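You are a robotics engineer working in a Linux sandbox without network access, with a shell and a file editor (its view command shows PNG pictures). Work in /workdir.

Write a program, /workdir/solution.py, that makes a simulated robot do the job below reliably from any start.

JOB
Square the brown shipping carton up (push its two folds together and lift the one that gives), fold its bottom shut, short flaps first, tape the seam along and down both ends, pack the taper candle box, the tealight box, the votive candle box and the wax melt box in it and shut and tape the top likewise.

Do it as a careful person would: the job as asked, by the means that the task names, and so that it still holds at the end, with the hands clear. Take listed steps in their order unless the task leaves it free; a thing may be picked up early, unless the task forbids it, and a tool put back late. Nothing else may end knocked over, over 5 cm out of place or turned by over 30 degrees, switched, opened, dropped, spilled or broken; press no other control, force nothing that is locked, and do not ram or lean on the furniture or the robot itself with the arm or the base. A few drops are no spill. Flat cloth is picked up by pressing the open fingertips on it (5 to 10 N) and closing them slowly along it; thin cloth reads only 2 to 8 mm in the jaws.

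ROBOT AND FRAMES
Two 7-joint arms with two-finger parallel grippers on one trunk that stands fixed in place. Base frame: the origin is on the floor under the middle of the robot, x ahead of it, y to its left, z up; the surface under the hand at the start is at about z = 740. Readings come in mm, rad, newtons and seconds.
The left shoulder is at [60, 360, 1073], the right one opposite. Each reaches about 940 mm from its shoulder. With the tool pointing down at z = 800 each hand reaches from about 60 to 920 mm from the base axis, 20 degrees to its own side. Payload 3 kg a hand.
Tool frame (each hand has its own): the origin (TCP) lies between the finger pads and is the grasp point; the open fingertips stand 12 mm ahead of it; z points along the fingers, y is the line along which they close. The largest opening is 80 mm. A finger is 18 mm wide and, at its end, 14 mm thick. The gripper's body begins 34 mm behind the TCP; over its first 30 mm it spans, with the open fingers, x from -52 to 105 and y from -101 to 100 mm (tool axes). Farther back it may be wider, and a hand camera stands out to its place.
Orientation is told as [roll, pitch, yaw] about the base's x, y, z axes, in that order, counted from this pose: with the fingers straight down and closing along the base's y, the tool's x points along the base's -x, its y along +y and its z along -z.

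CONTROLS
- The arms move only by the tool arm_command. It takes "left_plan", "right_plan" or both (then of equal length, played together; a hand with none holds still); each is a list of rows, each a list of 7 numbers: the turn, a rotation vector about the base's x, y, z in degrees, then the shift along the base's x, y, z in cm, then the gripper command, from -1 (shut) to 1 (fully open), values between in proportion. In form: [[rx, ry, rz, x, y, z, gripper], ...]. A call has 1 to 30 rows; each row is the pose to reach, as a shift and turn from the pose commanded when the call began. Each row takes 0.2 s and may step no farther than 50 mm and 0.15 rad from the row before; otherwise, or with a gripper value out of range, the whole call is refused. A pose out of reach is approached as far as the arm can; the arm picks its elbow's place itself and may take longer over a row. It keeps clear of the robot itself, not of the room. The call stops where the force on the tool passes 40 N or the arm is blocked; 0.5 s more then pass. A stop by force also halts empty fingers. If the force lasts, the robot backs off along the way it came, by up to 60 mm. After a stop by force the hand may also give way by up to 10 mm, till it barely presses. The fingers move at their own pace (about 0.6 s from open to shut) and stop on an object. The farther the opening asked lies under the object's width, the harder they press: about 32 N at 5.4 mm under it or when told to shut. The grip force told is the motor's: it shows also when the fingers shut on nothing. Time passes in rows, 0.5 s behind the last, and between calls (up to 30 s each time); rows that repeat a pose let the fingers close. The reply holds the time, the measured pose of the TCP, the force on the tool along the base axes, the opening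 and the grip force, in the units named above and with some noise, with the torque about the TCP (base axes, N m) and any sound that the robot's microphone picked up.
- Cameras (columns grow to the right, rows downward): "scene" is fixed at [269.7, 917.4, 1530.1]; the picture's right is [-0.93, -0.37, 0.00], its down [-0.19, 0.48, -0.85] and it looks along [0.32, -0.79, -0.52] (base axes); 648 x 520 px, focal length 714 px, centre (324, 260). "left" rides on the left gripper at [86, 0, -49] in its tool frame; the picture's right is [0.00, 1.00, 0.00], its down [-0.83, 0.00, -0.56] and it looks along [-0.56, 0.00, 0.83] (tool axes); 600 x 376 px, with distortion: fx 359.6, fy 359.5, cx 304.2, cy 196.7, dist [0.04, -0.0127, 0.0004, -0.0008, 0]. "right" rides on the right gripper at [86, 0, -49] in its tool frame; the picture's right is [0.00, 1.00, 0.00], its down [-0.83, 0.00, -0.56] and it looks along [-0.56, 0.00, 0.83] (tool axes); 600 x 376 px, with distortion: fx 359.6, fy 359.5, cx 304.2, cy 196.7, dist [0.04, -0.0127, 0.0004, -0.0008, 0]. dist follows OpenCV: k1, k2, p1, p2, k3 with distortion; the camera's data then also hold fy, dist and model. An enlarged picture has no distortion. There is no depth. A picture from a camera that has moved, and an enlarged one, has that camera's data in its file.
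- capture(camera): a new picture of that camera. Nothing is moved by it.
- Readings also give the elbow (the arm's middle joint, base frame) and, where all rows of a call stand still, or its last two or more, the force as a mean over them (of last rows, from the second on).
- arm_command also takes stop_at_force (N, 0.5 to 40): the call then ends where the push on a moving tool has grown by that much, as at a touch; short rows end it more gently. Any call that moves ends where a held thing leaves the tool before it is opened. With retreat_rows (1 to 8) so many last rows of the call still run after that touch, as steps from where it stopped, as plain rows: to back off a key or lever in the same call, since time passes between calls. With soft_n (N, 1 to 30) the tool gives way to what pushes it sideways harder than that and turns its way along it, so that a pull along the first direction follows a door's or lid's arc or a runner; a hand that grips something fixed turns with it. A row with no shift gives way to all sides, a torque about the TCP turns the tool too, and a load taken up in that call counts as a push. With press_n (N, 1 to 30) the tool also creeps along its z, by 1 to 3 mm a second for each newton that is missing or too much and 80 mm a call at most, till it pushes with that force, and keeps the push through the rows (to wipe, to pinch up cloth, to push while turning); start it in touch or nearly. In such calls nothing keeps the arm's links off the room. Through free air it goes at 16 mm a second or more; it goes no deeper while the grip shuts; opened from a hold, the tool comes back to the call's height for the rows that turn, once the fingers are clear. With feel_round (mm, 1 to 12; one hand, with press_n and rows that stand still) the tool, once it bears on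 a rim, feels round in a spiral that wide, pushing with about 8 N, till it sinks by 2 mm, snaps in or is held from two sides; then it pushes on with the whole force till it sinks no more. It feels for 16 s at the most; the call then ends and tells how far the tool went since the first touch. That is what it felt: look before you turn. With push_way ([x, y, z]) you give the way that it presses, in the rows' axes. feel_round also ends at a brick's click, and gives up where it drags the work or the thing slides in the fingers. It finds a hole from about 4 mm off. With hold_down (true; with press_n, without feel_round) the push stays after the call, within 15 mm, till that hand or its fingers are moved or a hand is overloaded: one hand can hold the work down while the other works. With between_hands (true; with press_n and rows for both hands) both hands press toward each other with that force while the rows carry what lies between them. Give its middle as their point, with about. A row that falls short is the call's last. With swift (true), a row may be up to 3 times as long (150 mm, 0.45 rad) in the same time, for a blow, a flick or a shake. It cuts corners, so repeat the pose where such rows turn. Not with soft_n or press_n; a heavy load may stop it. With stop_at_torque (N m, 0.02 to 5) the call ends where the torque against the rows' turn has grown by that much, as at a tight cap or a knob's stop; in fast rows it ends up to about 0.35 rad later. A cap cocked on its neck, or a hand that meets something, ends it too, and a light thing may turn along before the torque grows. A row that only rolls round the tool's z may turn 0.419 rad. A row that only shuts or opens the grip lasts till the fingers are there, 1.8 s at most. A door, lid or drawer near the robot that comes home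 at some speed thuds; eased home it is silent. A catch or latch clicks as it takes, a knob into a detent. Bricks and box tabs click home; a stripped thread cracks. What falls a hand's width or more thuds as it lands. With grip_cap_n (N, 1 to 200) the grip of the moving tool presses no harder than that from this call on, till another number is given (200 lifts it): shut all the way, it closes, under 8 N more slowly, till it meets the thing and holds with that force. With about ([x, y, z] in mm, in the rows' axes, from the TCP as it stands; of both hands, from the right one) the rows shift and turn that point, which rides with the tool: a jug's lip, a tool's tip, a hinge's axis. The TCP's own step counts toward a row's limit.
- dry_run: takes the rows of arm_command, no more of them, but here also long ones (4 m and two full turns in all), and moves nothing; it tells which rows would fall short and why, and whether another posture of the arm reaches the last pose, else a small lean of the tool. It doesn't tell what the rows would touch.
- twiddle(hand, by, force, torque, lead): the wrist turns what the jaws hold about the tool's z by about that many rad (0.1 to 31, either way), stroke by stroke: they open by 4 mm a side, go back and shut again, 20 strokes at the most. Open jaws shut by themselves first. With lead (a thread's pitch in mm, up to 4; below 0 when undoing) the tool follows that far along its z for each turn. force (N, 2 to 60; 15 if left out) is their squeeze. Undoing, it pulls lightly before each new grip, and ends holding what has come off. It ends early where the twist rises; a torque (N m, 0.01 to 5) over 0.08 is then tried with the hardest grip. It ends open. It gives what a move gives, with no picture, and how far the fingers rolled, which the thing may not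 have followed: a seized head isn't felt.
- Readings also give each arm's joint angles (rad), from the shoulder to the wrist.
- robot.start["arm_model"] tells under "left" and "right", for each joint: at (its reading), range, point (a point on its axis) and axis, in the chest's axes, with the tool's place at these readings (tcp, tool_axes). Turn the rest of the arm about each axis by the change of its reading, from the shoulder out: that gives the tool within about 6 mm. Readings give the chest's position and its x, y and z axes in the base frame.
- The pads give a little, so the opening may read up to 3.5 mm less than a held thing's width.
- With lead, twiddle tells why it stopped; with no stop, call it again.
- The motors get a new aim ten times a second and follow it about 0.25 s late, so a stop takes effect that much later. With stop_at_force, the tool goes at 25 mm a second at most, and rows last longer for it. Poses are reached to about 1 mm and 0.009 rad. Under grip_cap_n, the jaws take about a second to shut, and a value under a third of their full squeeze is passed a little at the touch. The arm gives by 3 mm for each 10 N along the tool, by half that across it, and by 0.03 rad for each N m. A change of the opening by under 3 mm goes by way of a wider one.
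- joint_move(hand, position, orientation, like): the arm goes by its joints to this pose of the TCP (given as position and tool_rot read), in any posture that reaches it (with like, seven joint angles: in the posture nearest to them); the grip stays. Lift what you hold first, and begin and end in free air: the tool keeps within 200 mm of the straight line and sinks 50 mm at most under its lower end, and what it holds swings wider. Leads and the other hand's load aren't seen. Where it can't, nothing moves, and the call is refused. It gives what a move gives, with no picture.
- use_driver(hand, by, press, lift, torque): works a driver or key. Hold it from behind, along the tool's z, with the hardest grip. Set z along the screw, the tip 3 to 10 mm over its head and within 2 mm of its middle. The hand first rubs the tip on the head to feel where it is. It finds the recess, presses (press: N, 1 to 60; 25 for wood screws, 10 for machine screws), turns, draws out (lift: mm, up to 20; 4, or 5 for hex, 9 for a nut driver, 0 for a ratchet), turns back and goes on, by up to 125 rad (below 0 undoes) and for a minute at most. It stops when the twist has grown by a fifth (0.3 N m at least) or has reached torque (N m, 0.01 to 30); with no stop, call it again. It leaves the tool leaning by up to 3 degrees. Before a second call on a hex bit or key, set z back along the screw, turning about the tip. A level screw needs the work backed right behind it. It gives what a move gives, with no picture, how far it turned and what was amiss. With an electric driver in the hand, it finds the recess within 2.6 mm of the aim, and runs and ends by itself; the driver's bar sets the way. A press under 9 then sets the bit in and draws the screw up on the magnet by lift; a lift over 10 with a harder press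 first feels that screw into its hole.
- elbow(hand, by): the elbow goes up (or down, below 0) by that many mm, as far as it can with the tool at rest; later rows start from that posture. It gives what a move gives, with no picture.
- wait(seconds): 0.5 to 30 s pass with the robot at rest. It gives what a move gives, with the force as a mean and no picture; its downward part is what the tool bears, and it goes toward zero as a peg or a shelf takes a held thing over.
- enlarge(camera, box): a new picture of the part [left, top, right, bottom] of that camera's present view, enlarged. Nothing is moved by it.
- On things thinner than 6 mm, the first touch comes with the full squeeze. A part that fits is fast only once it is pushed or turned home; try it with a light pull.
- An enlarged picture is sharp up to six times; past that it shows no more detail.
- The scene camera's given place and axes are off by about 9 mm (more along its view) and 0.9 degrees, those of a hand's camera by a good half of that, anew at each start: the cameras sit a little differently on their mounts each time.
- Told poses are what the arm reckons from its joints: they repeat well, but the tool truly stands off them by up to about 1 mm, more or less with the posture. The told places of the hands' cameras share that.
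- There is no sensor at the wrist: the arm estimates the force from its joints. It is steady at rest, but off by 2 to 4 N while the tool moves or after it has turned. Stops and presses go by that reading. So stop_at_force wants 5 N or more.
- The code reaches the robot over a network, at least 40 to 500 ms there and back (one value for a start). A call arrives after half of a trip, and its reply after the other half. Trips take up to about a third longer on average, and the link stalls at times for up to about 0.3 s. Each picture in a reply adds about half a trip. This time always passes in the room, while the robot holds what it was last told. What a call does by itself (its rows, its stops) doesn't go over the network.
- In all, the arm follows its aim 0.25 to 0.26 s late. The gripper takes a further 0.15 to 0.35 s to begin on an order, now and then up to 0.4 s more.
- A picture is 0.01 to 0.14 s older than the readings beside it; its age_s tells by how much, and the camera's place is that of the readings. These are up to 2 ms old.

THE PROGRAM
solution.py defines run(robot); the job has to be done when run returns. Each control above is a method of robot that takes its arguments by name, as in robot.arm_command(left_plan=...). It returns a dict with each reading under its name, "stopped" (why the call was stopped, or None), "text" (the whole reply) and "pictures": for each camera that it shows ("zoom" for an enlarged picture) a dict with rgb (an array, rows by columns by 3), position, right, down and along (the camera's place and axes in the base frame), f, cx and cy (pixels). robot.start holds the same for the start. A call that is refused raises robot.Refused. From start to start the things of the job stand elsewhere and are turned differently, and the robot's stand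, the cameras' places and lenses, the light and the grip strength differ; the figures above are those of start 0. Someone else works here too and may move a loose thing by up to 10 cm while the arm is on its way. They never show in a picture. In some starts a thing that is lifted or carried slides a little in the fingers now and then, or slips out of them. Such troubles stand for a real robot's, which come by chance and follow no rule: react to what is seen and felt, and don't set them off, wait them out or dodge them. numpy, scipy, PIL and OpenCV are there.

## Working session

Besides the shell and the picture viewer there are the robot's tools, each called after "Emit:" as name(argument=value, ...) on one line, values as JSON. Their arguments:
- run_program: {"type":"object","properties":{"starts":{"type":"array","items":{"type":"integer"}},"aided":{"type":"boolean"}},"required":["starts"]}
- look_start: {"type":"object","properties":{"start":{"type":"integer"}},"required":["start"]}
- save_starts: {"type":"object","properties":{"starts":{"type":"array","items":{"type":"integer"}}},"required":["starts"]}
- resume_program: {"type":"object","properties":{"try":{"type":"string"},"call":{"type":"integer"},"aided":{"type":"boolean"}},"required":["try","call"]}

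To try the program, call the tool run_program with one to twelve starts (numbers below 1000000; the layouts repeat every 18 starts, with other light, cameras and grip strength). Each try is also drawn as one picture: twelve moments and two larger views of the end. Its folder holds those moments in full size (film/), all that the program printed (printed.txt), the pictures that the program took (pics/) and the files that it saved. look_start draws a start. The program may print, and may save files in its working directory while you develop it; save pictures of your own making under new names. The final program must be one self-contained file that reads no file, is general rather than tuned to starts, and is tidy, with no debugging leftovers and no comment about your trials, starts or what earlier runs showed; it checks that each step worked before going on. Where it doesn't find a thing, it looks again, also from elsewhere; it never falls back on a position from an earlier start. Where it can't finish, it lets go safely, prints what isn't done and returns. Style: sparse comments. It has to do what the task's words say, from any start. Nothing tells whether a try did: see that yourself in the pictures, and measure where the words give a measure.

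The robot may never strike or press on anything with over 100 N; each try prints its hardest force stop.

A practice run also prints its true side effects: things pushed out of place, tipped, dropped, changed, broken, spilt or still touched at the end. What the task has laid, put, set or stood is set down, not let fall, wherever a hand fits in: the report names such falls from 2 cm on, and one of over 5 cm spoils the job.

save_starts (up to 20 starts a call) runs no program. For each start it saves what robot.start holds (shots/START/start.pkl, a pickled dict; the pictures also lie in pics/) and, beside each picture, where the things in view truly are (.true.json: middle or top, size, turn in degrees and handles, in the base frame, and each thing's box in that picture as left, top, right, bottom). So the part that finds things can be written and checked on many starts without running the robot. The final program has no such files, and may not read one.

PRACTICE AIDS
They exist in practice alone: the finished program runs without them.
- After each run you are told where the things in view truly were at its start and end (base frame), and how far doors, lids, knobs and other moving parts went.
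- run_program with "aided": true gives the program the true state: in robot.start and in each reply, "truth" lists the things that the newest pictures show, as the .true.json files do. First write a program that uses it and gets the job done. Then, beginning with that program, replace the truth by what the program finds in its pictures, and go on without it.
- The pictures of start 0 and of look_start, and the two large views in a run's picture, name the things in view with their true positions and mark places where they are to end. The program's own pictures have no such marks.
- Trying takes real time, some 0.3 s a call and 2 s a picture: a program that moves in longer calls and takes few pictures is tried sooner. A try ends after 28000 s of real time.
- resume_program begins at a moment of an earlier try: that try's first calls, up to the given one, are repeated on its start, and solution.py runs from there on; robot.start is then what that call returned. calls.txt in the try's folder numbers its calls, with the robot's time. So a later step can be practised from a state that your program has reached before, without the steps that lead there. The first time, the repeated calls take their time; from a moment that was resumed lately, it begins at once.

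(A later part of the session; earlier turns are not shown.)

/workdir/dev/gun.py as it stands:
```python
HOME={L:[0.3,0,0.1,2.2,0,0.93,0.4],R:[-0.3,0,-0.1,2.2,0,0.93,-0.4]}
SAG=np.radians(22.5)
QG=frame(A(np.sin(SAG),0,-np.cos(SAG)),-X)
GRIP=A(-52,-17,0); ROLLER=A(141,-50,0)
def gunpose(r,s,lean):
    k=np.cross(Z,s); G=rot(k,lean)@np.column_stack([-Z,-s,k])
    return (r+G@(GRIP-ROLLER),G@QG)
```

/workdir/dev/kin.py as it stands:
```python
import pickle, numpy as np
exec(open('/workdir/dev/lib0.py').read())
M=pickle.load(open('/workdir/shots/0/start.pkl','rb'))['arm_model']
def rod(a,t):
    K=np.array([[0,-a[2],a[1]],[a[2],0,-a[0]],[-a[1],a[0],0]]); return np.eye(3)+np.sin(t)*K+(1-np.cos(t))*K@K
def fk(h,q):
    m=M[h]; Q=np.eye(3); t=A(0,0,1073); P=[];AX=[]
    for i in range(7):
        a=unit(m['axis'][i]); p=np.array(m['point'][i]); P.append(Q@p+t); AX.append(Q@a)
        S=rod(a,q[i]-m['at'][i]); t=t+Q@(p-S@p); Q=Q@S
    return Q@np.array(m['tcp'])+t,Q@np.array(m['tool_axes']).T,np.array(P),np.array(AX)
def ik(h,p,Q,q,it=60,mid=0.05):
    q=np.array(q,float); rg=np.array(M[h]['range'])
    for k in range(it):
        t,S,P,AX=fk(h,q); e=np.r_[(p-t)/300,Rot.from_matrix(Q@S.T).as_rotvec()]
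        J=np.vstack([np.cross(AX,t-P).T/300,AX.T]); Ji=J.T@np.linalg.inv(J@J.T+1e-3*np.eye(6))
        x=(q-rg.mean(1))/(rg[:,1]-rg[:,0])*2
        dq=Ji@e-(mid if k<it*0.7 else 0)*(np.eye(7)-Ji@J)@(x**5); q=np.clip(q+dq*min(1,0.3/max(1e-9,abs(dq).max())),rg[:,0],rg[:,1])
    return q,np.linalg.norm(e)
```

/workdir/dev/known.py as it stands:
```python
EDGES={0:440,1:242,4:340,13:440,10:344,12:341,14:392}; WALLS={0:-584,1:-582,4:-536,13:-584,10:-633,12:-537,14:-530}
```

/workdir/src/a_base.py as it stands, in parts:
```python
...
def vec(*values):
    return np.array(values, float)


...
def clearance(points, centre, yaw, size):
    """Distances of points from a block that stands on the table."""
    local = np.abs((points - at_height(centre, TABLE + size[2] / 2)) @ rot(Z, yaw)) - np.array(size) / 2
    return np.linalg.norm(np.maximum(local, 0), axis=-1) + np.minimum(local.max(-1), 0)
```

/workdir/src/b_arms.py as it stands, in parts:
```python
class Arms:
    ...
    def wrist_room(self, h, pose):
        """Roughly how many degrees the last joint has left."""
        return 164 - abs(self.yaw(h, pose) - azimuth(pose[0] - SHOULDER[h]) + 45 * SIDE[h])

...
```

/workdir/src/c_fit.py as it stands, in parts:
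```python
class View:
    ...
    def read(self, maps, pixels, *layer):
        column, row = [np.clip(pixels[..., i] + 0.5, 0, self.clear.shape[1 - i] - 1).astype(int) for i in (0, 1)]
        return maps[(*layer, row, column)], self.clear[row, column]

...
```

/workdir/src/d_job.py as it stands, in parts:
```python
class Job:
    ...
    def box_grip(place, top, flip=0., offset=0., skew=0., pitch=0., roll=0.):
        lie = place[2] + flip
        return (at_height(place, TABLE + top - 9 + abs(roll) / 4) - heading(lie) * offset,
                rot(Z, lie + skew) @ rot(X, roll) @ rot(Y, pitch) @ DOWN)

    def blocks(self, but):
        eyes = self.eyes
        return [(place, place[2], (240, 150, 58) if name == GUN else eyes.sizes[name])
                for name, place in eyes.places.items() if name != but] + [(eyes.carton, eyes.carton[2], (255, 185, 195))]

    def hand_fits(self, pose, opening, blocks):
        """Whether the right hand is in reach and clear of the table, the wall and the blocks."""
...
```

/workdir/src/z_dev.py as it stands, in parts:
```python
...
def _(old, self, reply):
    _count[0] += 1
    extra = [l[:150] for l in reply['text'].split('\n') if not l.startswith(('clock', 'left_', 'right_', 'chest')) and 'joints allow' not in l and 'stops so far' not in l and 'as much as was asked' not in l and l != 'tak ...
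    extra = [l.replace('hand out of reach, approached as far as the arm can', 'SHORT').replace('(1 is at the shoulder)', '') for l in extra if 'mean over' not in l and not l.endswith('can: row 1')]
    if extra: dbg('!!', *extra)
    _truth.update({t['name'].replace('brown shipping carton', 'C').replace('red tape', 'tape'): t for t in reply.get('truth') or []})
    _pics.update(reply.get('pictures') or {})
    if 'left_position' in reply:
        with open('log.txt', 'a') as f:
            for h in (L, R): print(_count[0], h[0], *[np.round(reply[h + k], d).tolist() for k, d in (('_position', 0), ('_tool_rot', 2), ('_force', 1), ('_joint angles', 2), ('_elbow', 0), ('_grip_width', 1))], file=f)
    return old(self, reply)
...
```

```bash
cd /workdir; cat > /tmp/t.py <<'E'
import sys; sys.argv=['x','14']
exec(open('/workdir/dev/fake.py').read())
name='tealight box'; place,size,blocks=J.eyes.places[name],J.eyes.sizes[name],J.blocks(name)
out=[]
S=stretch
stretch=lambda *a:-1
for way in itertools.product((0,180),(0,-25,25,-45,45),(0,-14,14,-27,27,-38,38),(0,-15,15,-30,30,45,55),(0,-7,7,-14,14)):
    grip=J.box_grip(place,size[2],*way)
    underside = grip[0] + vec((-52, 0, -45), (105, 0, -39)) @ grip[1].T
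    out.append((round(S(R,grip)),way,J.hand_fits(grip,80,blocks),round(J.arms.wrist_room(R,grip)),round(clearance(underside, place, place[2], size).min())))
print(*[o for o in sorted(out) if o[2] and o[4]>2][:8],sep='\n'); print()
print(*[o for o in sorted(out) if o[0]<0 and o[1][4]==0][:28],sep='\n')
E
python3 /tmp/t.py; sed -n 1,60p dev/kin2.py
```

```text
14: fetch tea FAILED packing the tealight box the tealight box is out of reach t 492 [499.  37.  23.] turn_over/l/wrist 16;
(12, (180, 45, -38, -30, -14), np.True_, 159, 58)
(14, (180, 25, -38, -30, -14), np.True_, 160, 58)
(17, (180, 0, -38, -30, -14), np.True_, 162, 52)
(17, (180, 45, 38, 45, -14), np.True_, 93, 20)
(18, (180, 45, 38, 55, -14), np.True_, 94, 17)
(19, (180, 45, -27, -30, -14), np.True_, 148, 58)
(20, (0, -45, 38, -30, 14), np.True_, 57, 43)
(20, (180, -25, -38, -30, -14), np.True_, 164, 44)


exec(open('/workdir/dev/kin.py').read()); exec(open('/workdir/dev/gun.py').read())
RG=np.array(M[L]['range'])
def fkN(h,q):
    m=M[h]; n=len(q); Q=np.tile(np.eye(3),(n,1,1)); t=np.tile(A(0,0,1073),(n,1)); P=[];AX=[]
    for i in range(7):
        a=unit(m['axis'][i]); p=np.array(m['point'][i]); P.append(Q@p+t); AX.append(Q@a)
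        K=np.array([[0,-a[2],a[1]],[a[2],0,-a[0]],[-a[1],a[0],0]]); th=(q[:,i]-m['at'][i])[:,None,None]
        S=np.eye(3)+np.sin(th)*K+(1-np.cos(th))*(K@K); t=t+np.einsum('nij,nj->ni',Q,p-S@p); Q=Q@S
    return Q@np.array(m['tcp'])+t,Q@np.array(m['tool_axes']).T,np.stack(P,1),np.stack(AX,1)
def allik(h,p,Q,n=150):
    q=np.random.default_rng(0).uniform(RG[:,0],RG[:,1],(n,7)); q[:,3]=2.2; q[:,0]*=.6; q[:,2]*=.6
    for k in range(45):
        t,S,P,AX=fkN(h,q); e=np.c_[(p-t)/300,Rot.from_matrix(Q@S.transpose(0,2,1)).as_rotvec()]
        J=np.concatenate([np.cross(AX,t[:,None]-P)/300,AX],2).transpose(0,2,1)
        dq=(J.transpose(0,2,1)@np.linalg.solve(J@J.transpose(0,2,1)+1e-3*np.eye(6),e[...,None]))[...,0]
        q=np.clip(q+dq*np.minimum(1,.5/(abs(dq).max(1,keepdims=True)+1e-9)),RG[:,0],RG[:,1])
    ok=(np.linalg.norm(e,axis=1)<.005)&(P[:,3,2]>860)&(P[:,3,1]*(1 if h==L else -1)>200)
    m=np.minimum(q-RG[:,0],RG[:,1]-q); m[:,3]=np.minimum(m[:,3],q[:,3]-.6)
    o=np.argsort(-m.min(1)); o=o[ok[o]]
    return q[o],m[o],P[o,3]
def tell(h,p,Q):
    q,m,E=allik(h,p,Q)
    if not len(q): return ' -- '
    return f'{m[0].min():.2f}j{m[0].argmin()+1} q5={q[0,4]:.1f} q6={q[0,5]:.1f} E{E[0,2]:.0f}'
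```

Emit:
run_program(starts=[4,13,2,15], aided=true)

```text
start 4: the program ran to its end; ended at 668 s after 351 calls; force stops 0; side effects: none; picture: runs/058_start4/film.png
truly, at the start (base frame, mm): brown shipping carton middle [530.0, 105.0, 742.0], turned -90.0 degrees; taper candle box middle [564.0, -319.0, 753.0], turned 118.0 degrees; brown shipping carton inside top [485.0, 105.0, 828.0], turned -90.0 degrees; tealight box middle [818.0, -17.0, 757.0], turned 93.0 degrees; votive candle box middle [725.0, -66.0, 761.0], turned -173.0 degrees; wax melt box middle [702.0, -293.0, 754.0], turned 58.0 degrees; brown shipping carton left wall middle [530.0, 140.0, 749.0], turned to 2.0 degrees (shut 90.0, open 0.0); brown shipping carton left bottom flap middle [440.0, 140.0, 749.0], turned to 0.0 degrees (shut 90.0, open 0.0); brown shipping carton front bottom flap middle [436.0, 105.0, 742.0], turned to 0.0 degrees (shut 90.0, open 0.0); brown shipping carton left top flap middle [620.0, 140.0, 749.0], turned to 0.0 degrees (shut 90.0, open 0.0); brown shipping carton front top flap middle [624.0, 105.0, 742.0], turned to 0.0 degrees (shut 90.0, open 0.0); brown shipping carton back wall middle [530.0, -65.0, 752.0], turned to 178.0 degrees (shut 90.0, open 0.0); brown shipping carton back bottom flap middle [436.0, -65.0, 752.0], turned to 0.0 degrees (shut 90.0, open 0.0); red tape gun middle [754.0, 271.0, 769.0], turned -80.0 degrees; brown shipping carton back top flap middle [624.0, -65.0, 752.0], turned to 0.0 degrees (shut 90.0, open 0.0); brown shipping carton right top flap middle [620.0, -100.0, 745.0], turned to -0.0 degrees (shut 90.0, open 0.0)
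truly, at the end (base frame, mm): brown shipping carton middle [455.0, 102.0, 792.0], turned 22.0 degrees; taper candle box middle [514.0, 29.0, 760.0], turned 69.0 degrees; tealight box middle [861.0, 19.0, 757.0], turned 93.0 degrees; votive candle box middle [725.0, -66.0, 761.0], turned -173.0 degrees; wax melt box middle [702.0, -293.0, 754.0], turned 58.0 degrees; brown shipping carton right top flap middle [603.0, 69.0, 882.0], turned to -0.9 degrees (shut 90.0, open 0.0); brown shipping carton back top flap middle [524.0, -57.0, 886.0], turned to -0.3 degrees (shut 90.0, open 0.0); carton leaflet middle [1019.0, 20.0, 873.0], turned -90.0 degrees; brown shipping carton right wall middle [602.0, 68.0, 792.0], turned to 88.5 degrees (shut 90.0, open 0.0); brown shipping carton back wall middle [524.0, -57.0, 792.0], turned to 91.5 degrees (shut 90.0, open 0.0); brown shipping carton right bottom flap middle [563.0, 51.0, 745.0], turned to 89.8 degrees (shut 90.0, open 0.0); brown shipping carton back bottom flap middle [508.0, -17.0, 742.0], turned to 90.0 degrees (shut 90.0, open 0.0); brown shipping carton front top flap middle [455.0, 102.0, 886.0], turned to 0.3 degrees (shut 90.0, open 0.0); red tape gun middle [755.0, 271.0, 769.0], turned -80.0 degrees; brown shipping carton left top flap middle [377.0, -24.0, 882.0], turned to 0.0 degrees (shut 90.0, open 0.0); pillar candle middle [1125.0, -315.0, 809.0], turned 90.0 degrees
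truly, parts that move: brown shipping carton left wall turns from 90 (shut) to 0 (open) degrees: 2 at the start, 2 to 133.7 on the way, 88.5 at the end; brown shipping carton left bottom flap turns from 90 (shut) to 0 (open) degrees: 0 at the start, 0 to 120.1 on the way, 89.8 at the end; brown shipping carton front bottom flap turns from 90 (shut) to 0 (open) degrees: 0 at the start, -1.5 to 90.3 on the way, 90 at the end; brown shipping carton left top flap turns from 90 (shut) to 0 (open) degrees: 0 at the start, 0 to 0 on the way, 0 at the end; brown shipping carton front top flap turns from 90 (shut) to 0 (open) degrees: 0 at the start, -0.1 to 1.2 on the way, 0.3 at the end; brown shipping carton back wall turns from 90 (shut) to 0 (open) degrees: 178 at the start, 46.3 to 178 on the way, 91.5 at the end; brown shipping carton back bottom flap turns from 90 (shut) to 0 (open) degrees: 0 at the start, -3.2 to 90.3 on the way, 90 at the end; brown shipping carton back top flap turns from 90 (shut) to 0 (open) degrees: 0 at the start, -0.5 to 2.9 on the way, -0.3 at the end
Packing the tealight box: an arm was stopped or could not reach.
halted at call 351

start 13: the program ran to its end; ended at 563 s after 260 calls; force stops 0; side effects: none; picture: runs/058_start13/film.png
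truly, at the start (base frame, mm): brown shipping carton middle [630.0, 55.0, 742.0], turned -90.0 degrees; taper candle box middle [682.0, -387.0, 753.0], turned -109.0 degrees; brown shipping carton inside top [585.0, 55.0, 828.0], turned -90.0 degrees; tealight box middle [867.0, -99.0, 757.0], turned 54.0 degrees; votive candle box middle [907.0, -242.0, 761.0], turned 7.0 degrees; wax melt box middle [516.0, -333.0, 754.0], turned 159.0 degrees; brown shipping carton left wall middle [630.0, 90.0, 749.0], turned to 2.0 degrees (shut 90.0, open 0.0); brown shipping carton left top flap middle [720.0, 90.0, 749.0], turned to 0.0 degrees (shut 90.0, open 0.0); brown shipping carton left bottom flap middle [540.0, 90.0, 749.0], turned to 0.0 degrees (shut 90.0, open 0.0); brown shipping carton front top flap middle [724.0, 55.0, 742.0], turned to 0.0 degrees (shut 90.0, open 0.0); brown shipping carton front bottom flap middle [536.0, 55.0, 742.0], turned to 0.0 degrees (shut 90.0, open 0.0); brown shipping carton right bottom flap middle [540.0, -150.0, 745.0], turned to -0.0 degrees (shut 90.0, open 0.0); red tape gun middle [854.0, 221.0, 769.0], turned -80.0 degrees; brown shipping carton back bottom flap middle [536.0, -115.0, 752.0], turned to 0.0 degrees (shut 90.0, open 0.0); brown shipping carton back wall middle [630.0, -115.0, 752.0], turned to 178.0 degrees (shut 90.0, open 0.0); brown shipping carton back top flap middle [724.0, -115.0, 752.0], turned to 0.0 degrees (shut 90.0, open 0.0)
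truly, at the end (base frame, mm): brown shipping carton middle [480.0, 123.0, 876.0], turned -146.0 degrees; taper candle box middle [682.0, -387.0, 753.0], turned -109.0 degrees; brown shipping carton inside top [528.0, 50.0, 921.0], turned -146.0 degrees; tealight box middle [867.0, -99.0, 757.0], turned 54.0 degrees; votive candle box middle [907.0, -242.0, 761.0], turned 7.0 degrees; wax melt box middle [516.0, -333.0, 754.0], turned 159.0 degrees; brown shipping carton left bottom flap middle [590.0, 93.0, 923.0], turned to 90.0 degrees (shut 90.0, open 0.0); brown shipping carton right bottom flap middle [461.0, 4.0, 923.0], turned to 90.0 degrees (shut 90.0, open 0.0); brown shipping carton left wall middle [627.0, 116.0, 876.0], turned to 87.9 degrees (shut 90.0, open 0.0); brown shipping carton right wall middle [424.0, -19.0, 876.0], turned to 87.9 degrees (shut 90.0, open 0.0); brown shipping carton back bottom flap middle [547.0, 11.0, 927.0], turned to 90.2 degrees (shut 90.0, open 0.0); brown shipping carton front bottom flap middle [504.0, 87.0, 927.0], turned to 90.1 degrees (shut 90.0, open 0.0); brown shipping carton back wall middle [571.0, -25.0, 876.0], turned to 92.1 degrees (shut 90.0, open 0.0); brown shipping carton left top flap middle [627.0, 116.0, 787.0], turned to 0.0 degrees (shut 90.0, open 0.0); brown shipping carton right top flap middle [424.0, -19.0, 787.0], turned to -0.0 degrees (shut 90.0, open 0.0); brown shipping carton front top flap middle [480.0, 123.0, 783.0], turned to 0.1 degrees (shut 90.0, open 0.0)
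truly, parts that move: brown shipping carton left wall turns from 90 (shut) to 0 (open) degrees: 2 at the start, 2 to 134.2 on the way, 87.9 at the end; brown shipping carton left top flap turns from 90 (shut) to 0 (open) degrees: 0 at the start, 0 to 0 on the way, 0 at the end; brown shipping carton left bottom flap turns from 90 (shut) to 0 (open) degrees: 0 at the start, 0 to 120.1 on the way, 90 at the end; brown shipping carton front top flap turns from 90 (shut) to 0 (open) degrees: 0 at the start, -1.7 to 1.3 on the way, 0.1 at the end; brown shipping carton front bottom flap turns from 90 (shut) to 0 (open) degrees: 0 at the start, -1.5 to 90.3 on the way, 90.1 at the end; brown shipping carton right bottom flap turns from 90 (shut) to 0 (open) degrees: -0 at the start, -0 to 120.7 on the way, 90 at the end; brown shipping carton back bottom flap turns from 90 (shut) to 0 (open) degrees: 0 at the start, -3 to 90.3 on the way, 90.2 at the end; brown shipping carton back wall turns from 90 (shut) to 0 (open) degrees: 178 at the start, 45.8 to 178 on the way, 92.1 at the end
Folding and taping the bottom: an arm was stopped or could not reach.
halted at call 260

start 2: the program ran to its end; ended at 612 s after 280 calls; force stops 1, the hardest at 41 N; side effects: order gun on the floor; picture: runs/058_start2/film.png
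truly, at the start (base frame, mm): brown shipping carton middle [530.0, 55.0, 742.0], turned -90.0 degrees; taper candle box middle [435.0, -343.0, 753.0], turned 113.0 degrees; brown shipping carton inside top [485.0, 55.0, 828.0], turned -90.0 degrees; tealight box middle [583.0, -304.0, 757.0], turned -93.0 degrees; votive candle box middle [837.0, -135.0, 761.0], turned -135.0 degrees; wax melt box middle [704.0, -440.0, 754.0], turned 137.0 degrees; brown shipping carton left wall middle [530.0, 90.0, 749.0], turned to 2.0 degrees (shut 90.0, open 0.0); brown shipping carton left bottom flap middle [440.0, 90.0, 749.0], turned to 0.0 degrees (shut 90.0, open 0.0); brown shipping carton front bottom flap middle [436.0, 55.0, 742.0], turned to 0.0 degrees (shut 90.0, open 0.0); brown shipping carton left top flap middle [620.0, 90.0, 749.0], turned to 0.0 degrees (shut 90.0, open 0.0); brown shipping carton right wall middle [530.0, -150.0, 745.0], turned to 2.0 degrees (shut 90.0, open 0.0); brown shipping carton right top flap middle [620.0, -150.0, 745.0], turned to -0.0 degrees (shut 90.0, open 0.0); brown shipping carton front top flap middle [624.0, 55.0, 742.0], turned to 0.0 degrees (shut 90.0, open 0.0); brown shipping carton back wall middle [530.0, -115.0, 752.0], turned to 178.0 degrees (shut 90.0, open 0.0); brown shipping carton back top flap middle [624.0, -115.0, 752.0], turned to 0.0 degrees (shut 90.0, open 0.0); brown shipping carton back bottom flap middle [436.0, -115.0, 752.0], turned to 0.0 degrees (shut 90.0, open 0.0)
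truly, at the end (base frame, mm): brown shipping carton middle [443.0, 114.0, 792.0], turned 26.0 degrees; taper candle box middle [435.0, -343.0, 753.0], turned 113.0 degrees; tealight box middle [583.0, -304.0, 757.0], turned -93.0 degrees; votive candle box middle [837.0, -135.0, 761.0], turned -135.0 degrees; wax melt box middle [704.0, -440.0, 754.0], turned 137.0 degrees; brown shipping carton back top flap middle [523.0, -40.0, 886.0], turned to 0.4 degrees (shut 90.0, open 0.0); brown shipping carton front top flap middle [443.0, 114.0, 886.0], turned to 1.0 degrees (shut 90.0, open 0.0); brown shipping carton right top flap middle [592.0, 91.0, 882.0], turned to 0.3 degrees (shut 90.0, open 0.0); brown shipping carton left top flap middle [374.0, -17.0, 882.0], turned to 0.0 degrees (shut 90.0, open 0.0); brown shipping carton back wall middle [523.0, -40.0, 792.0], turned to 91.2 degrees (shut 90.0, open 0.0); brown shipping carton right wall middle [592.0, 91.0, 792.0], turned to 88.8 degrees (shut 90.0, open 0.0); brown shipping carton left wall middle [374.0, -17.0, 792.0], turned to 88.8 degrees (shut 90.0, open 0.0); brown shipping carton back bottom flap middle [504.0, -1.0, 742.0], turned to 90.0 degrees (shut 90.0, open 0.0); brown shipping carton front bottom flap middle [462.0, 76.0, 742.0], turned to 90.1 degrees (shut 90.0, open 0.0); brown shipping carton right bottom flap middle [554.0, 72.0, 745.0], turned to 89.8 degrees (shut 90.0, open 0.0); brown shipping carton left bottom flap middle [412.0, 3.0, 745.0], turned to 89.8 degrees (shut 90.0, open 0.0)
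truly, parts that move: brown shipping carton left wall turns from 90 (shut) to 0 (open) degrees: 2 at the start, 2 to 133.7 on the way, 88.8 at the end; brown shipping carton left bottom flap turns from 90 (shut) to 0 (open) degrees: 0 at the start, 0 to 120.8 on the way, 89.8 at the end; brown shipping carton front bottom flap turns from 90 (shut) to 0 (open) degrees: 0 at the start, -1.5 to 90.3 on the way, 90.1 at the end; brown shipping carton left top flap turns from 90 (shut) to 0 (open) degrees: 0 at the start, 0 to 0 on the way, 0 at the end; brown shipping carton right wall turns from 90 (shut) to 0 (open) degrees: 2 at the start, 2 to 89.9 on the way, 88.8 at the end; brown shipping carton right top flap turns from 90 (shut) to 0 (open) degrees: -0 at the start, -0 to 0.3 on the way, 0.3 at the end; brown shipping carton front top flap turns from 90 (shut) to 0 (open) degrees: 0 at the start, -0.5 to 1.2 on the way, 1 at the end; brown shipping carton back wall turns from 90 (shut) to 0 (open) degrees: 178 at the start, 46.3 to 178 on the way, 91.2 at the end
Folding and taping the bottom: an arm was stopped or could not reach.
halted at call 280

start 15: the program ran to its end; ended at 631 s after 292 calls; force stops 0; side effects: none; picture: runs/058_start15/film.png
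truly, at the start (base frame, mm): taper candle box middle [547.0, -219.0, 753.0], turned 85.0 degrees; brown shipping carton inside top [474.0, 183.0, 829.0], turned -92.0 degrees; tealight box middle [726.0, -78.0, 757.0], turned -58.0 degrees; votive candle box middle [752.0, -270.0, 761.0], turned 164.0 degrees; wax melt box middle [757.0, -395.0, 754.0], turned 167.0 degrees; brown shipping carton right top flap middle [601.0, -27.0, 745.0], turned to -0.0 degrees (shut 90.0, open 0.0); brown shipping carton right wall middle [511.0, -24.0, 745.0], turned to 2.0 degrees (shut 90.0, open 0.0); brown shipping carton back top flap middle [606.0, 8.0, 752.0], turned to 0.0 degrees (shut 90.0, open 0.0); brown shipping carton back wall middle [512.0, 11.0, 752.0], turned to 178.0 degrees (shut 90.0, open 0.0); brown shipping carton left top flap middle [610.0, 213.0, 749.0], turned to 0.0 degrees (shut 90.0, open 0.0); brown shipping carton left wall middle [520.0, 216.0, 749.0], turned to 2.0 degrees (shut 90.0, open 0.0); red tape gun middle [725.0, 325.0, 769.0], turned -75.0 degrees; brown shipping carton front top flap middle [612.0, 177.0, 742.0], turned to -0.0 degrees (shut 90.0, open 0.0); brown shipping carton left bottom flap middle [430.0, 220.0, 749.0], turned to 0.0 degrees (shut 90.0, open 0.0); brown shipping carton back bottom flap middle [418.0, 15.0, 752.0], turned to 0.0 degrees (shut 90.0, open 0.0); brown shipping carton front bottom flap middle [425.0, 185.0, 742.0], turned to -0.0 degrees (shut 90.0, open 0.0)
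truly, at the end (base frame, mm): brown shipping carton middle [428.0, 103.0, 792.0], turned 30.0 degrees; taper candle box middle [547.0, -219.0, 753.0], turned 85.0 degrees; tealight box middle [726.0, -78.0, 757.0], turned -58.0 degrees; votive candle box middle [752.0, -270.0, 761.0], turned 164.0 degrees; wax melt box middle [757.0, -395.0, 754.0], turned 167.0 degrees; brown shipping carton front top flap middle [428.0, 102.0, 886.0], turned to 0.3 degrees (shut 90.0, open 0.0); brown shipping carton back top flap middle [520.0, -44.0, 886.0], turned to 1.2 degrees (shut 90.0, open 0.0); brown shipping carton left top flap middle [369.0, -33.0, 882.0], turned to 0.0 degrees (shut 90.0, open 0.0); brown shipping carton right top flap middle [579.0, 91.0, 882.0], turned to -0.0 degrees (shut 90.0, open 0.0); brown shipping carton back wall middle [520.0, -44.0, 792.0], turned to 91.8 degrees (shut 90.0, open 0.0); brown shipping carton left wall middle [369.0, -33.0, 792.0], turned to 88.2 degrees (shut 90.0, open 0.0); brown shipping carton front bottom flap middle [450.0, 65.0, 742.0], turned to 90.1 degrees (shut 90.0, open 0.0); brown shipping carton right wall middle [579.0, 91.0, 792.0], turned to 88.2 degrees (shut 90.0, open 0.0); brown shipping carton back bottom flap middle [498.0, -7.0, 742.0], turned to 90.0 degrees (shut 90.0, open 0.0); brown shipping carton left bottom flap middle [405.0, -10.0, 745.0], turned to 89.8 degrees (shut 90.0, open 0.0); brown shipping carton right bottom flap middle [542.0, 68.0, 745.0], turned to 89.8 degrees (shut 90.0, open 0.0)
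truly, parts that move: brown shipping carton right top flap turns from 90 (shut) to 0 (open) degrees: -0 at the start, -0 to -0 on the way, -0 at the end; brown shipping carton right wall turns from 90 (shut) to 0 (open) degrees: 2 at the start, 2 to 89.9 on the way, 88.2 at the end; brown shipping carton back top flap turns from 90 (shut) to 0 (open) degrees: 0 at the start, 0 to 2.8 on the way, 1.2 at the end; brown shipping carton back wall turns from 90 (shut) to 0 (open) degrees: 178 at the start, 45.6 to 178 on the way, 91.8 at the end; brown shipping carton left top flap turns from 90 (shut) to 0 (open) degrees: 0 at the start, 0 to 0 on the way, 0 at the end; brown shipping carton left wall turns from 90 (shut) to 0 (open) degrees: 2 at the start, 2 to 134.4 on the way, 88.2 at the end; brown shipping carton front top flap turns from 90 (shut) to 0 (open) degrees: -0 at the start, -0.5 to 1.1 on the way, 0.3 at the end; brown shipping carton left bottom flap turns from 90 (shut) to 0 (open) degrees: 0 at the start, 0 to 120.3 on the way, 89.8 at the end
Turning it over: an arm was stopped or could not reach.
halted at call 292
```

```bash
cd /workdir; ./d 058_start4
```

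```text
-- 058_start4
0 == finding the things t 0
17 survey 340 -536 [-1.9 0.8 3.5 -0.3 0.1 0.4] [-4.2 1.5 -8.5 0.2 -0.2 -0.6] [564 -320 -62] [818 -17 -87] [725 -66 -173] [702 -294 -122] [771 237 -80]
17 == squaring the carton t 21
21 C [530 104 -90 2 0 0 0 0] 0.74 err [0.1 -0.7 -0.1 0 ]
26 confirm None 56 0.88
31 press 5 4.2
36 press 5 3.8
44 press 7 5.2
53 press 14 5.7
66 C [530 97 -90 66 0 0 0 0] 0.75 err [0.9 -0.4 -0.1 0.2]
66 == standing it bottom up t 133
66 turning_spot [485 110]
70 confirm None 169 0.83
78 press 4 5.4
87 C [492 110 180 63 0 0 0 0] 0.77 err [-0.7 -1.3 -0 0.1]
87 turning_spot [485 110]
96 confirm None 76 0.92
98 grip 3.3 22.0
99 working_spot [490 30] 20
114 C [479 22 28 79 1 1 -0 -1] 0.71 err [0.2 -0.9 -0.1 -0.1]
114 == folding and taping the bottom t 216
114 == fold_short_flaps t 216
120 confirm None 99 0.79
130 C [479 22 25 88 -1 63 -2 64] 0.74 err [0.9 -0.6 0.3 0.1]
130 == fold_long_flap t 247
135 confirm None 357 0.82
148 C [492 20 22 88 -1 88 42 83] 0.74 err [0.7 -0.4 0.1 -0 ]
148 == fold_long_flap t 294
152 confirm None 419 0.81
160 C [488 25 22 89 44 85 36 86] 0.69 err [0.6 -0.6 0.3 -0.1]
160 == tape t 318
169 found tape gun [770.6 236.9 -80 ] [0.8 0.2] 0.0
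172 confirm tape gun 82 0.96
174 grip 21.8 22.5
176 held_gun [-0.8 1 0 -0.6 0.8 -0.4]
179 held_gun [-0.5 1 0 -0.9 1 -0.5]
183 held_gun [-0.5 0.2 0 -0.1 0.6 -0.2]
193 confirm None 163 0.79
198 held_gun [-0.6 0.4 0 -0.5 0.9 -0.4]
199 !! heard: rip, rip, rip
203 held_gun [3 0.2 0 3.4 -1.5 -0.6]
204 !! heard: rip, rip, rip, rip
206 !! heard: rip, rip, rip, rip
207 !! heard: rip, rip, rip, rip
211 held_gun [2.2 0.8 0 3.7 -1.6 -0.5]
213 !! heard: rip, rip
218 !! heard: snap
231 held_gun [3 0.4 0 2.8 -0.6 -0.6]
245 C [490 24 22 89 80 85 83 85] 0.58 err [0.6 0 0.3 0 ]
245 == taped t 483
245 tape_cover #############################################
249 tape_cover ###########
249 tape_cover ###########
249 == turning it over t 490
255 C [489 24 22 88 73 84 82 85] 0.64 err [0.3 0.1 0.3 -0 ]
259 confirm None 347 0.69
265 press 10 4.2
282 press 3 13.4
290 C [489 23 22 91 1 -0 0 0] 0.71 err [0 -0.1 0.2 -0.1]
290 == packing the taper candle box t 559
298 found taper candle box [564.5 -319.4 -61.8] [0.5 -0.4] 0.2
304 confirm taper candle box 44 0.87
306 grip 47.4 23.0
311 confirm None 111 0.38
314 set_down [-0.8 0.6 -4.2]
319 == packing the tealight box t 613
324 C [489 22 22 91 -1 0 0 0] 0.69 err [-0.7 -0.3 0 -0.3]
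328 found tealight box [817.8 -17.1 -87 ] [-0.2 -0.1] 0.0
328 == fetch t 629
331 confirm tealight box 35 0.26
332 !! the right forearm leant on something, up to 46 N hardest press of base, trunk or arm so far: 45 N stopped in row 12 (right hand): the arm was blocked (forearm on something outside); t
332 FAILED Failed('an arm was stopped or could not reach') ['pack:1349', 'fetch:1326', 'pick:1277']
333 !! hardest press of base, trunk or arm so far: 45 N
334 !! hardest press of base, trunk or arm so far: 45 N
335 !! hardest press of base, trunk or arm so far: 45 N
336 !! hardest press of base, trunk or arm so far: 45 N
337 !! hardest press of base, trunk or arm so far: 45 N
338 !! hardest press of base, trunk or arm so far: 45 N
338 == packing the tealight box t 648
339 !! hardest press of base, trunk or arm so far: 45 N
340 !! hardest press of base, trunk or arm so far: 45 N
341 !! hardest press of base, trunk or arm so far: 45 N
342 !! hardest press of base, trunk or arm so far: 45 N
343 !! hardest press of base, trunk or arm so far: 45 N
344 !! hardest press of base, trunk or arm so far: 45 N
345 !! hardest press of base, trunk or arm so far: 45 N
347 C [489 22 22 91 -0 -1 0 0] 0.71 err [-1.1 -0.2 0 -0.2]
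348 !! hardest press of base, trunk or arm so far: 45 N
349 !! hardest press of base, trunk or arm so far: 45 N
350 !! hardest press of base, trunk or arm so far: 45 N
351 found tealight box [860.4 18.8 -87.4] [-0.6 -0.2] -0.4
351 == fetch t 668
351 FAILED Failed('the tealight box is out of reach') ['pack:1349', 'fetch:1328']
```

```bash
cd /workdir; sed -i "s/and 'stops so far' not in l/and 'so far' not in l/" src/z_dev.py; grep -E "^(32[89]|33[0-3]) r" runs/058_start4/log.txt; SKIP='hardest press of base, trunk or arm so far: [0-9]* N$' N=62 W=260 ./d 058_start13
```

```text
329 r [816.0, 8.0, 830.0] [-0.26, -0.25, 1.69] [0.4, -0.8, -0.5] [0.32, 1.15, 0.2, 0.98, -0.02, 0.7, -1.27] [360.0, -243.0, 1127.0] 60.3
330 r [816.0, 8.0, 830.0] [-0.26, -0.25, 1.69] [0.6, -0.4, -0.2] [0.32, 1.15, 0.2, 0.98, -0.02, 0.7, -1.27] [360.0, -243.0, 1127.0] 60.3
332 r [823.0, 10.0, 790.0] [-0.28, -0.26, 1.69] [-1.2, -0.2, -1.2] [0.33, 1.28, 0.2, 0.86, -0.02, 0.68, -1.28] [363.0, -239.0, 1085.0] 60.3
333 r [823.0, 10.0, 1019.0] [-0.27, -0.26, 1.69] [-0.5, -0.3, -0.7] [0.31, 0.94, 0.23, 0.88, -0.03, 0.99, -1.23] [343.0, -250.0, 1194.0] 60.3
-- 058_start13
19 survey 440 -584 [-2 -3.5 -7.3 0 -0 -1 ] [-0.2 0.5 0.3 0.3 0.1 -0.4] [683 -388 -109] [868 -99 -126] [909 -242 -172] [517 -335 -22] [869 188 -79]
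19 == squaring the carton t 25
23 C [629 54 -90 2 0 0 0 0] 0.74 err [-0.7 -0.7 0.3 0 ]
27 confirm None 62 0.84
33 press 5 4.5
39 press 5 5.1
46 press 7 3.9
55 press 14 5.7
66 C [629 46 -89 66 0 0 0 0] 0.76 err [0.2 1.1 0.7 -0.1]
66 == standing it bottom up t 138
66 turning_spot [525 110]
70 confirm None 146 0.81
77 press 4 3.2
87 C [497 101 182 76 0 0 0 0] 0.81 err [-0 -1.9 360 0.1]
87 turning_spot [525 110]
96 confirm None 86 0.94
98 grip 3.1 44.6
99 working_spot [540 60] 26
112 C [528 48 35 80 -1 -0 0 0] 0.75 err [0.2 -0.9 1 -0.4]
112 == folding and taping the bottom t 230
112 == fold_short_flaps t 230
118 confirm None 95 0.88
126 C [528 48 31 87 -1 64 -2 65] 0.79 err [-0.3 -0.6 0.8 -0.5]
126 == fold_long_flap t 261
131 confirm None 334 0.81
145 C [542 48 29 87 -2 88 43 84] 0.78 err [0.1 -0.5 1.2 -0.7]
145 == fold_long_flap t 312
149 confirm None 413 0.84
157 C [536 54 30 89 44 85 35 89] 0.80 err [-0.3 -0.6 1 -0.5]
157 == tape t 339
165 found tape gun [869.4 187.9 -79.5] [-0.4 1.2] 0.5
168 confirm tape gun 91 0.93
170 grip 22.0 44.1
172 held_gun [-0.5 0.1 0 0.4 1 -0.7]
175 held_gun [-0.5 0.1 0 0.4 0.9 -0.7]
179 held_gun [0.2 0 0 1.5 0.6 -0.4]
190 confirm None 154 0.79
195 held_gun [0 0.6 0 1.5 0.8 -0.3]
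196 !! heard: rip, rip, rip
198 !! the right forearm leant on something, up to 8 N
199 !! the right forearm leant on something, up to 8 N
200 held_gun [2 -0.4 0 3.9 -0.9 -0.4]
201 !! the right forearm leant on something, up to 22 N heard: rip
202 !! the right forearm leant on something, up to 27 N heard: snap, rip
203 !! heard: rip, rip, rip, rip
204 !! heard: rip, rip, rip, rip
208 held_gun [0.2 0.4 0 0.1 1.4 -0.2]
209 !! heard: rip
210 !! heard: rip, rip
215 !! heard: snap
228 held_gun [-0.6 0.1 0 -0.5 1.1 -0.7]
242 C [525 48 34 87 74 87 76 86] 0.68 err [0.1 -0.5 0.7 -0.7]
242 == taped t 524
242 tape_cover ##........###################################
243 !! left SHORT: row 17 (row 17: the arm would meet the other arm; short by 5.0 mm and 0.0 rad)
243 FAILED Failed('an arm was stopped or could not reach') ['shut:1023', 'taped:1211', 'look_at:650', 'travel:271']
251 == folding and taping the bottom t 546
259 C [525 48 34 87 74 86 75 86] 0.68 err [-0.3 -0.5 0.8 -0.5]
259 == taped t 555
259 tape_cover ##........###################################
260 !! left SHORT: row 16 (row 16: the arm would meet the other arm; short by 43.0 mm and 0.017 rad)
260 FAILED Failed('an arm was stopped or could not reach') ['shut:1023', 'taped:1211', 'look_at:650', 'travel:271']
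```

```bash
cd /workdir; SKIP='hardest press of base, trunk or arm so far: [0-9]* N$' N=58 W=260 ./d 058_start2 058_start15
```

```text
-- 058_start2
31 press 5 4.0
36 press 5 4.1
44 press 7 5.2
52 press 14 5.8
65 C [530 50 -90 65 0 0 0 0] 0.79 err [0.3 0.8 0.3 -0.1]
65 == standing it bottom up t 148
65 turning_spot [477 110]
69 confirm None 159 0.89
76 press 4 4.0
85 C [457 106 180 72 0 0 0 0] 0.81 err [1.1 -0.5 0.1 0 ]
85 turning_spot [477 110]
94 confirm None 117 0.96
96 grip 3.2 28.0
97 working_spot [502 40] 22
111 C [489 33 30 80 -0 0 0 1] 0.76 err [1.1 -0.1 0.4 0.1]
111 == folding and taping the bottom t 241
111 == fold_short_flaps t 241
117 confirm None 89 0.86
128 C [489 34 27 88 -1 64 -2 65] 0.79 err [0.1 0.1 0.2 -0.1]
128 == fold_long_flap t 277
133 confirm None 320 0.83
146 C [501 33 24 88 -2 88 43 84] 0.75 err [0.3 0.1 -0.1 -0.1]
146 == fold_long_flap t 329
150 confirm None 394 0.80
158 C [495 40 24 90 44 86 36 87] 0.75 err [1 0.6 0.1 0 ]
158 == tape t 357
167 found tape gun [770.7 187.9 -80.4] [0.9 1.2] -0.4
170 confirm tape gun 84 0.91
172 grip 21.9 27.8
174 held_gun [-0.7 0.3 0 -0.9 0.9 -0.4]
177 held_gun [-0.6 0.4 0 -0.7 0.9 -0.4]
181 held_gun [0.1 0.3 0 -0.1 0.8 -0.6]
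191 confirm None 148 0.80
196 held_gun [0.2 0.5 0 0.3 0.8 -0.6]
197 !! heard: rip, rip, rip
201 held_gun [3.7 0.6 0 3.2 -1.2 -0.6]
202 !! the right forearm leant on something, up to 5 N heard: rip, rip, rip, rip
203 !! the right forearm leant on something, up to 4 N
204 !! heard: rip, rip, rip, rip
205 !! heard: rip, rip, rip, rip
209 held_gun [3.3 0.7 0 3 -0.9 -0.6]
211 !! heard: rip, rip, rip
215 !! stopped in row 1 (left hand): the force on the tool passed its limit at 41 N (the readings are from after the stop); the commanded pose is now the mea
215 FAILED Failed('an arm was stopped or could not reach') ['shut:1034', 'tape:1199', 'roll:1165']
224 !! heard: snap, thud, thud, thud stopped in row 15 (left hand): the held thing left the tool; the commanded pose is now the measured one
229 == folding and taping the bottom t 519
240 C [483 36 26 89 73 85 73 85] 0.70 err [0.2 0 0.1 -0.1]
240 == taped t 533
240 tape_cover #############################################
244 tape_cover ###########
244 tape_cover ###########
244 == turning it over t 540
250 C [483 36 26 89 74 83 74 85] 0.68 err [0.2 0.1 0 -0.2]
254 confirm None 342 0.66
260 press 10 5.5
276 press 3 12.2
280 !! left SHORT: row 6 (row 6: joint 2, 7 at its end ; short by 6.0 mm and 0.157 rad)
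280 FAILED Failed('an arm was stopped or could not reach') ['turn_over:1247', 'see_carton:781', 'look_at:650', 'travel:271']
-- 058_start15
54 press 14 5.8
66 C [519 173 -92 65 0 0 0 0] 0.78 err [0.7 0.9 0 -0 ]
66 == standing it bottom up t 150
66 turning_spot [485 110]
71 confirm None 141 0.84
79 press 4 5.5
88 C [488 110 180 64 0 0 0 0] 0.80 err [-0.4 -0.6 0 0.1]
88 turning_spot [485 110]
97 confirm None 104 0.93
99 grip 3.1 42.1
100 working_spot [500 40] 22
114 C [488 33 30 80 1 1 -1 -0] 0.74 err [0.5 -0.4 0.2 -0.1]
114 == folding and taping the bottom t 243
114 == fold_short_flaps t 243
120 confirm None 121 0.88
130 C [488 33 27 88 -1 64 -2 64] 0.79 err [-0.2 0 -0.1 -0.1]
130 == fold_long_flap t 278
135 confirm None 338 0.82
148 C [501 31 24 88 -1 88 42 84] 0.75 err [-0.5 -0.5 -0.2 -0.1]
148 == fold_long_flap t 329
152 confirm None 416 0.82
160 C [496 37 24 90 43 86 36 87] 0.72 err [-0.1 0.5 -0.1 0.1]
160 == tape t 357
169 found tape gun [744.3 292.6 -75.3] [0.6 0.4] -0.3
172 confirm tape gun 90 0.97
174 grip 21.8 41.6
176 held_gun [0.8 0.8 0 -0.8 1.2 -0.7]
179 held_gun [0.6 0.6 0 -0.8 1.1 -0.7]
183 held_gun [1.3 0.3 0 -0.6 0.8 -0.4]
193 confirm None 163 0.77
198 held_gun [1.1 0.5 0 -0.3 0.7 -0.3]
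199 !! heard: rip, rip, rip
203 held_gun [2.9 1 0 2.1 -1 -0.4]
204 !! the right forearm leant on something, up to 11 N heard: rip, rip, rip
205 !! the right forearm leant on something, up to 10 N
206 !! heard: rip, rip, rip, rip
207 !! heard: rip, rip, rip, rip
211 held_gun [2.2 0.8 0 1 -0.4 -0.3]
213 !! heard: rip, rip, rip
218 !! heard: snap
231 held_gun [1.6 0.8 0 -1 1.1 -0.9]
246 C [474 30 31 88 74 85 74 86] 0.66 err [0.2 -0 0 -0.1]
246 == taped t 545
246 tape_cover #############################################
250 tape_cover ###########
250 tape_cover ###########
250 == turning it over t 552
255 C [474 30 31 88 74 85 73 86] 0.69 err [-0 0 0 -0.2]
259 confirm None 343 0.70
265 press 10 4.6
281 press 3 13.0
286 !! left SHORT: row 5 (row 5: joint 2, 7 at its end ; short by 5.0 mm and 0.175 rad)
286 FAILED Failed('an arm was stopped or could not reach') ['turn_over:1247', 'see_carton:781', 'look_at:650', 'travel:271']
288 !! left SHORT: row 1 (row 1: joint 2, 7 at its end ; short by 9.0 mm and 0.122 rad)
290 !! left SHORT: row 1 (row 1: joint 2, 7 at its end ; short by 9.0 mm and 0.122 rad)
290 == turning it over t 628
292 !! left SHORT: row 1 (row 1: joint 2, 7 at its end ; short by 4.0 mm and 0.122 rad)
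292 FAILED Failed('an arm was stopped or could not reach') ['turn_over:1221', 'posture:794', 'see_carton:781', 'look_at:650', 'travel:271']
```

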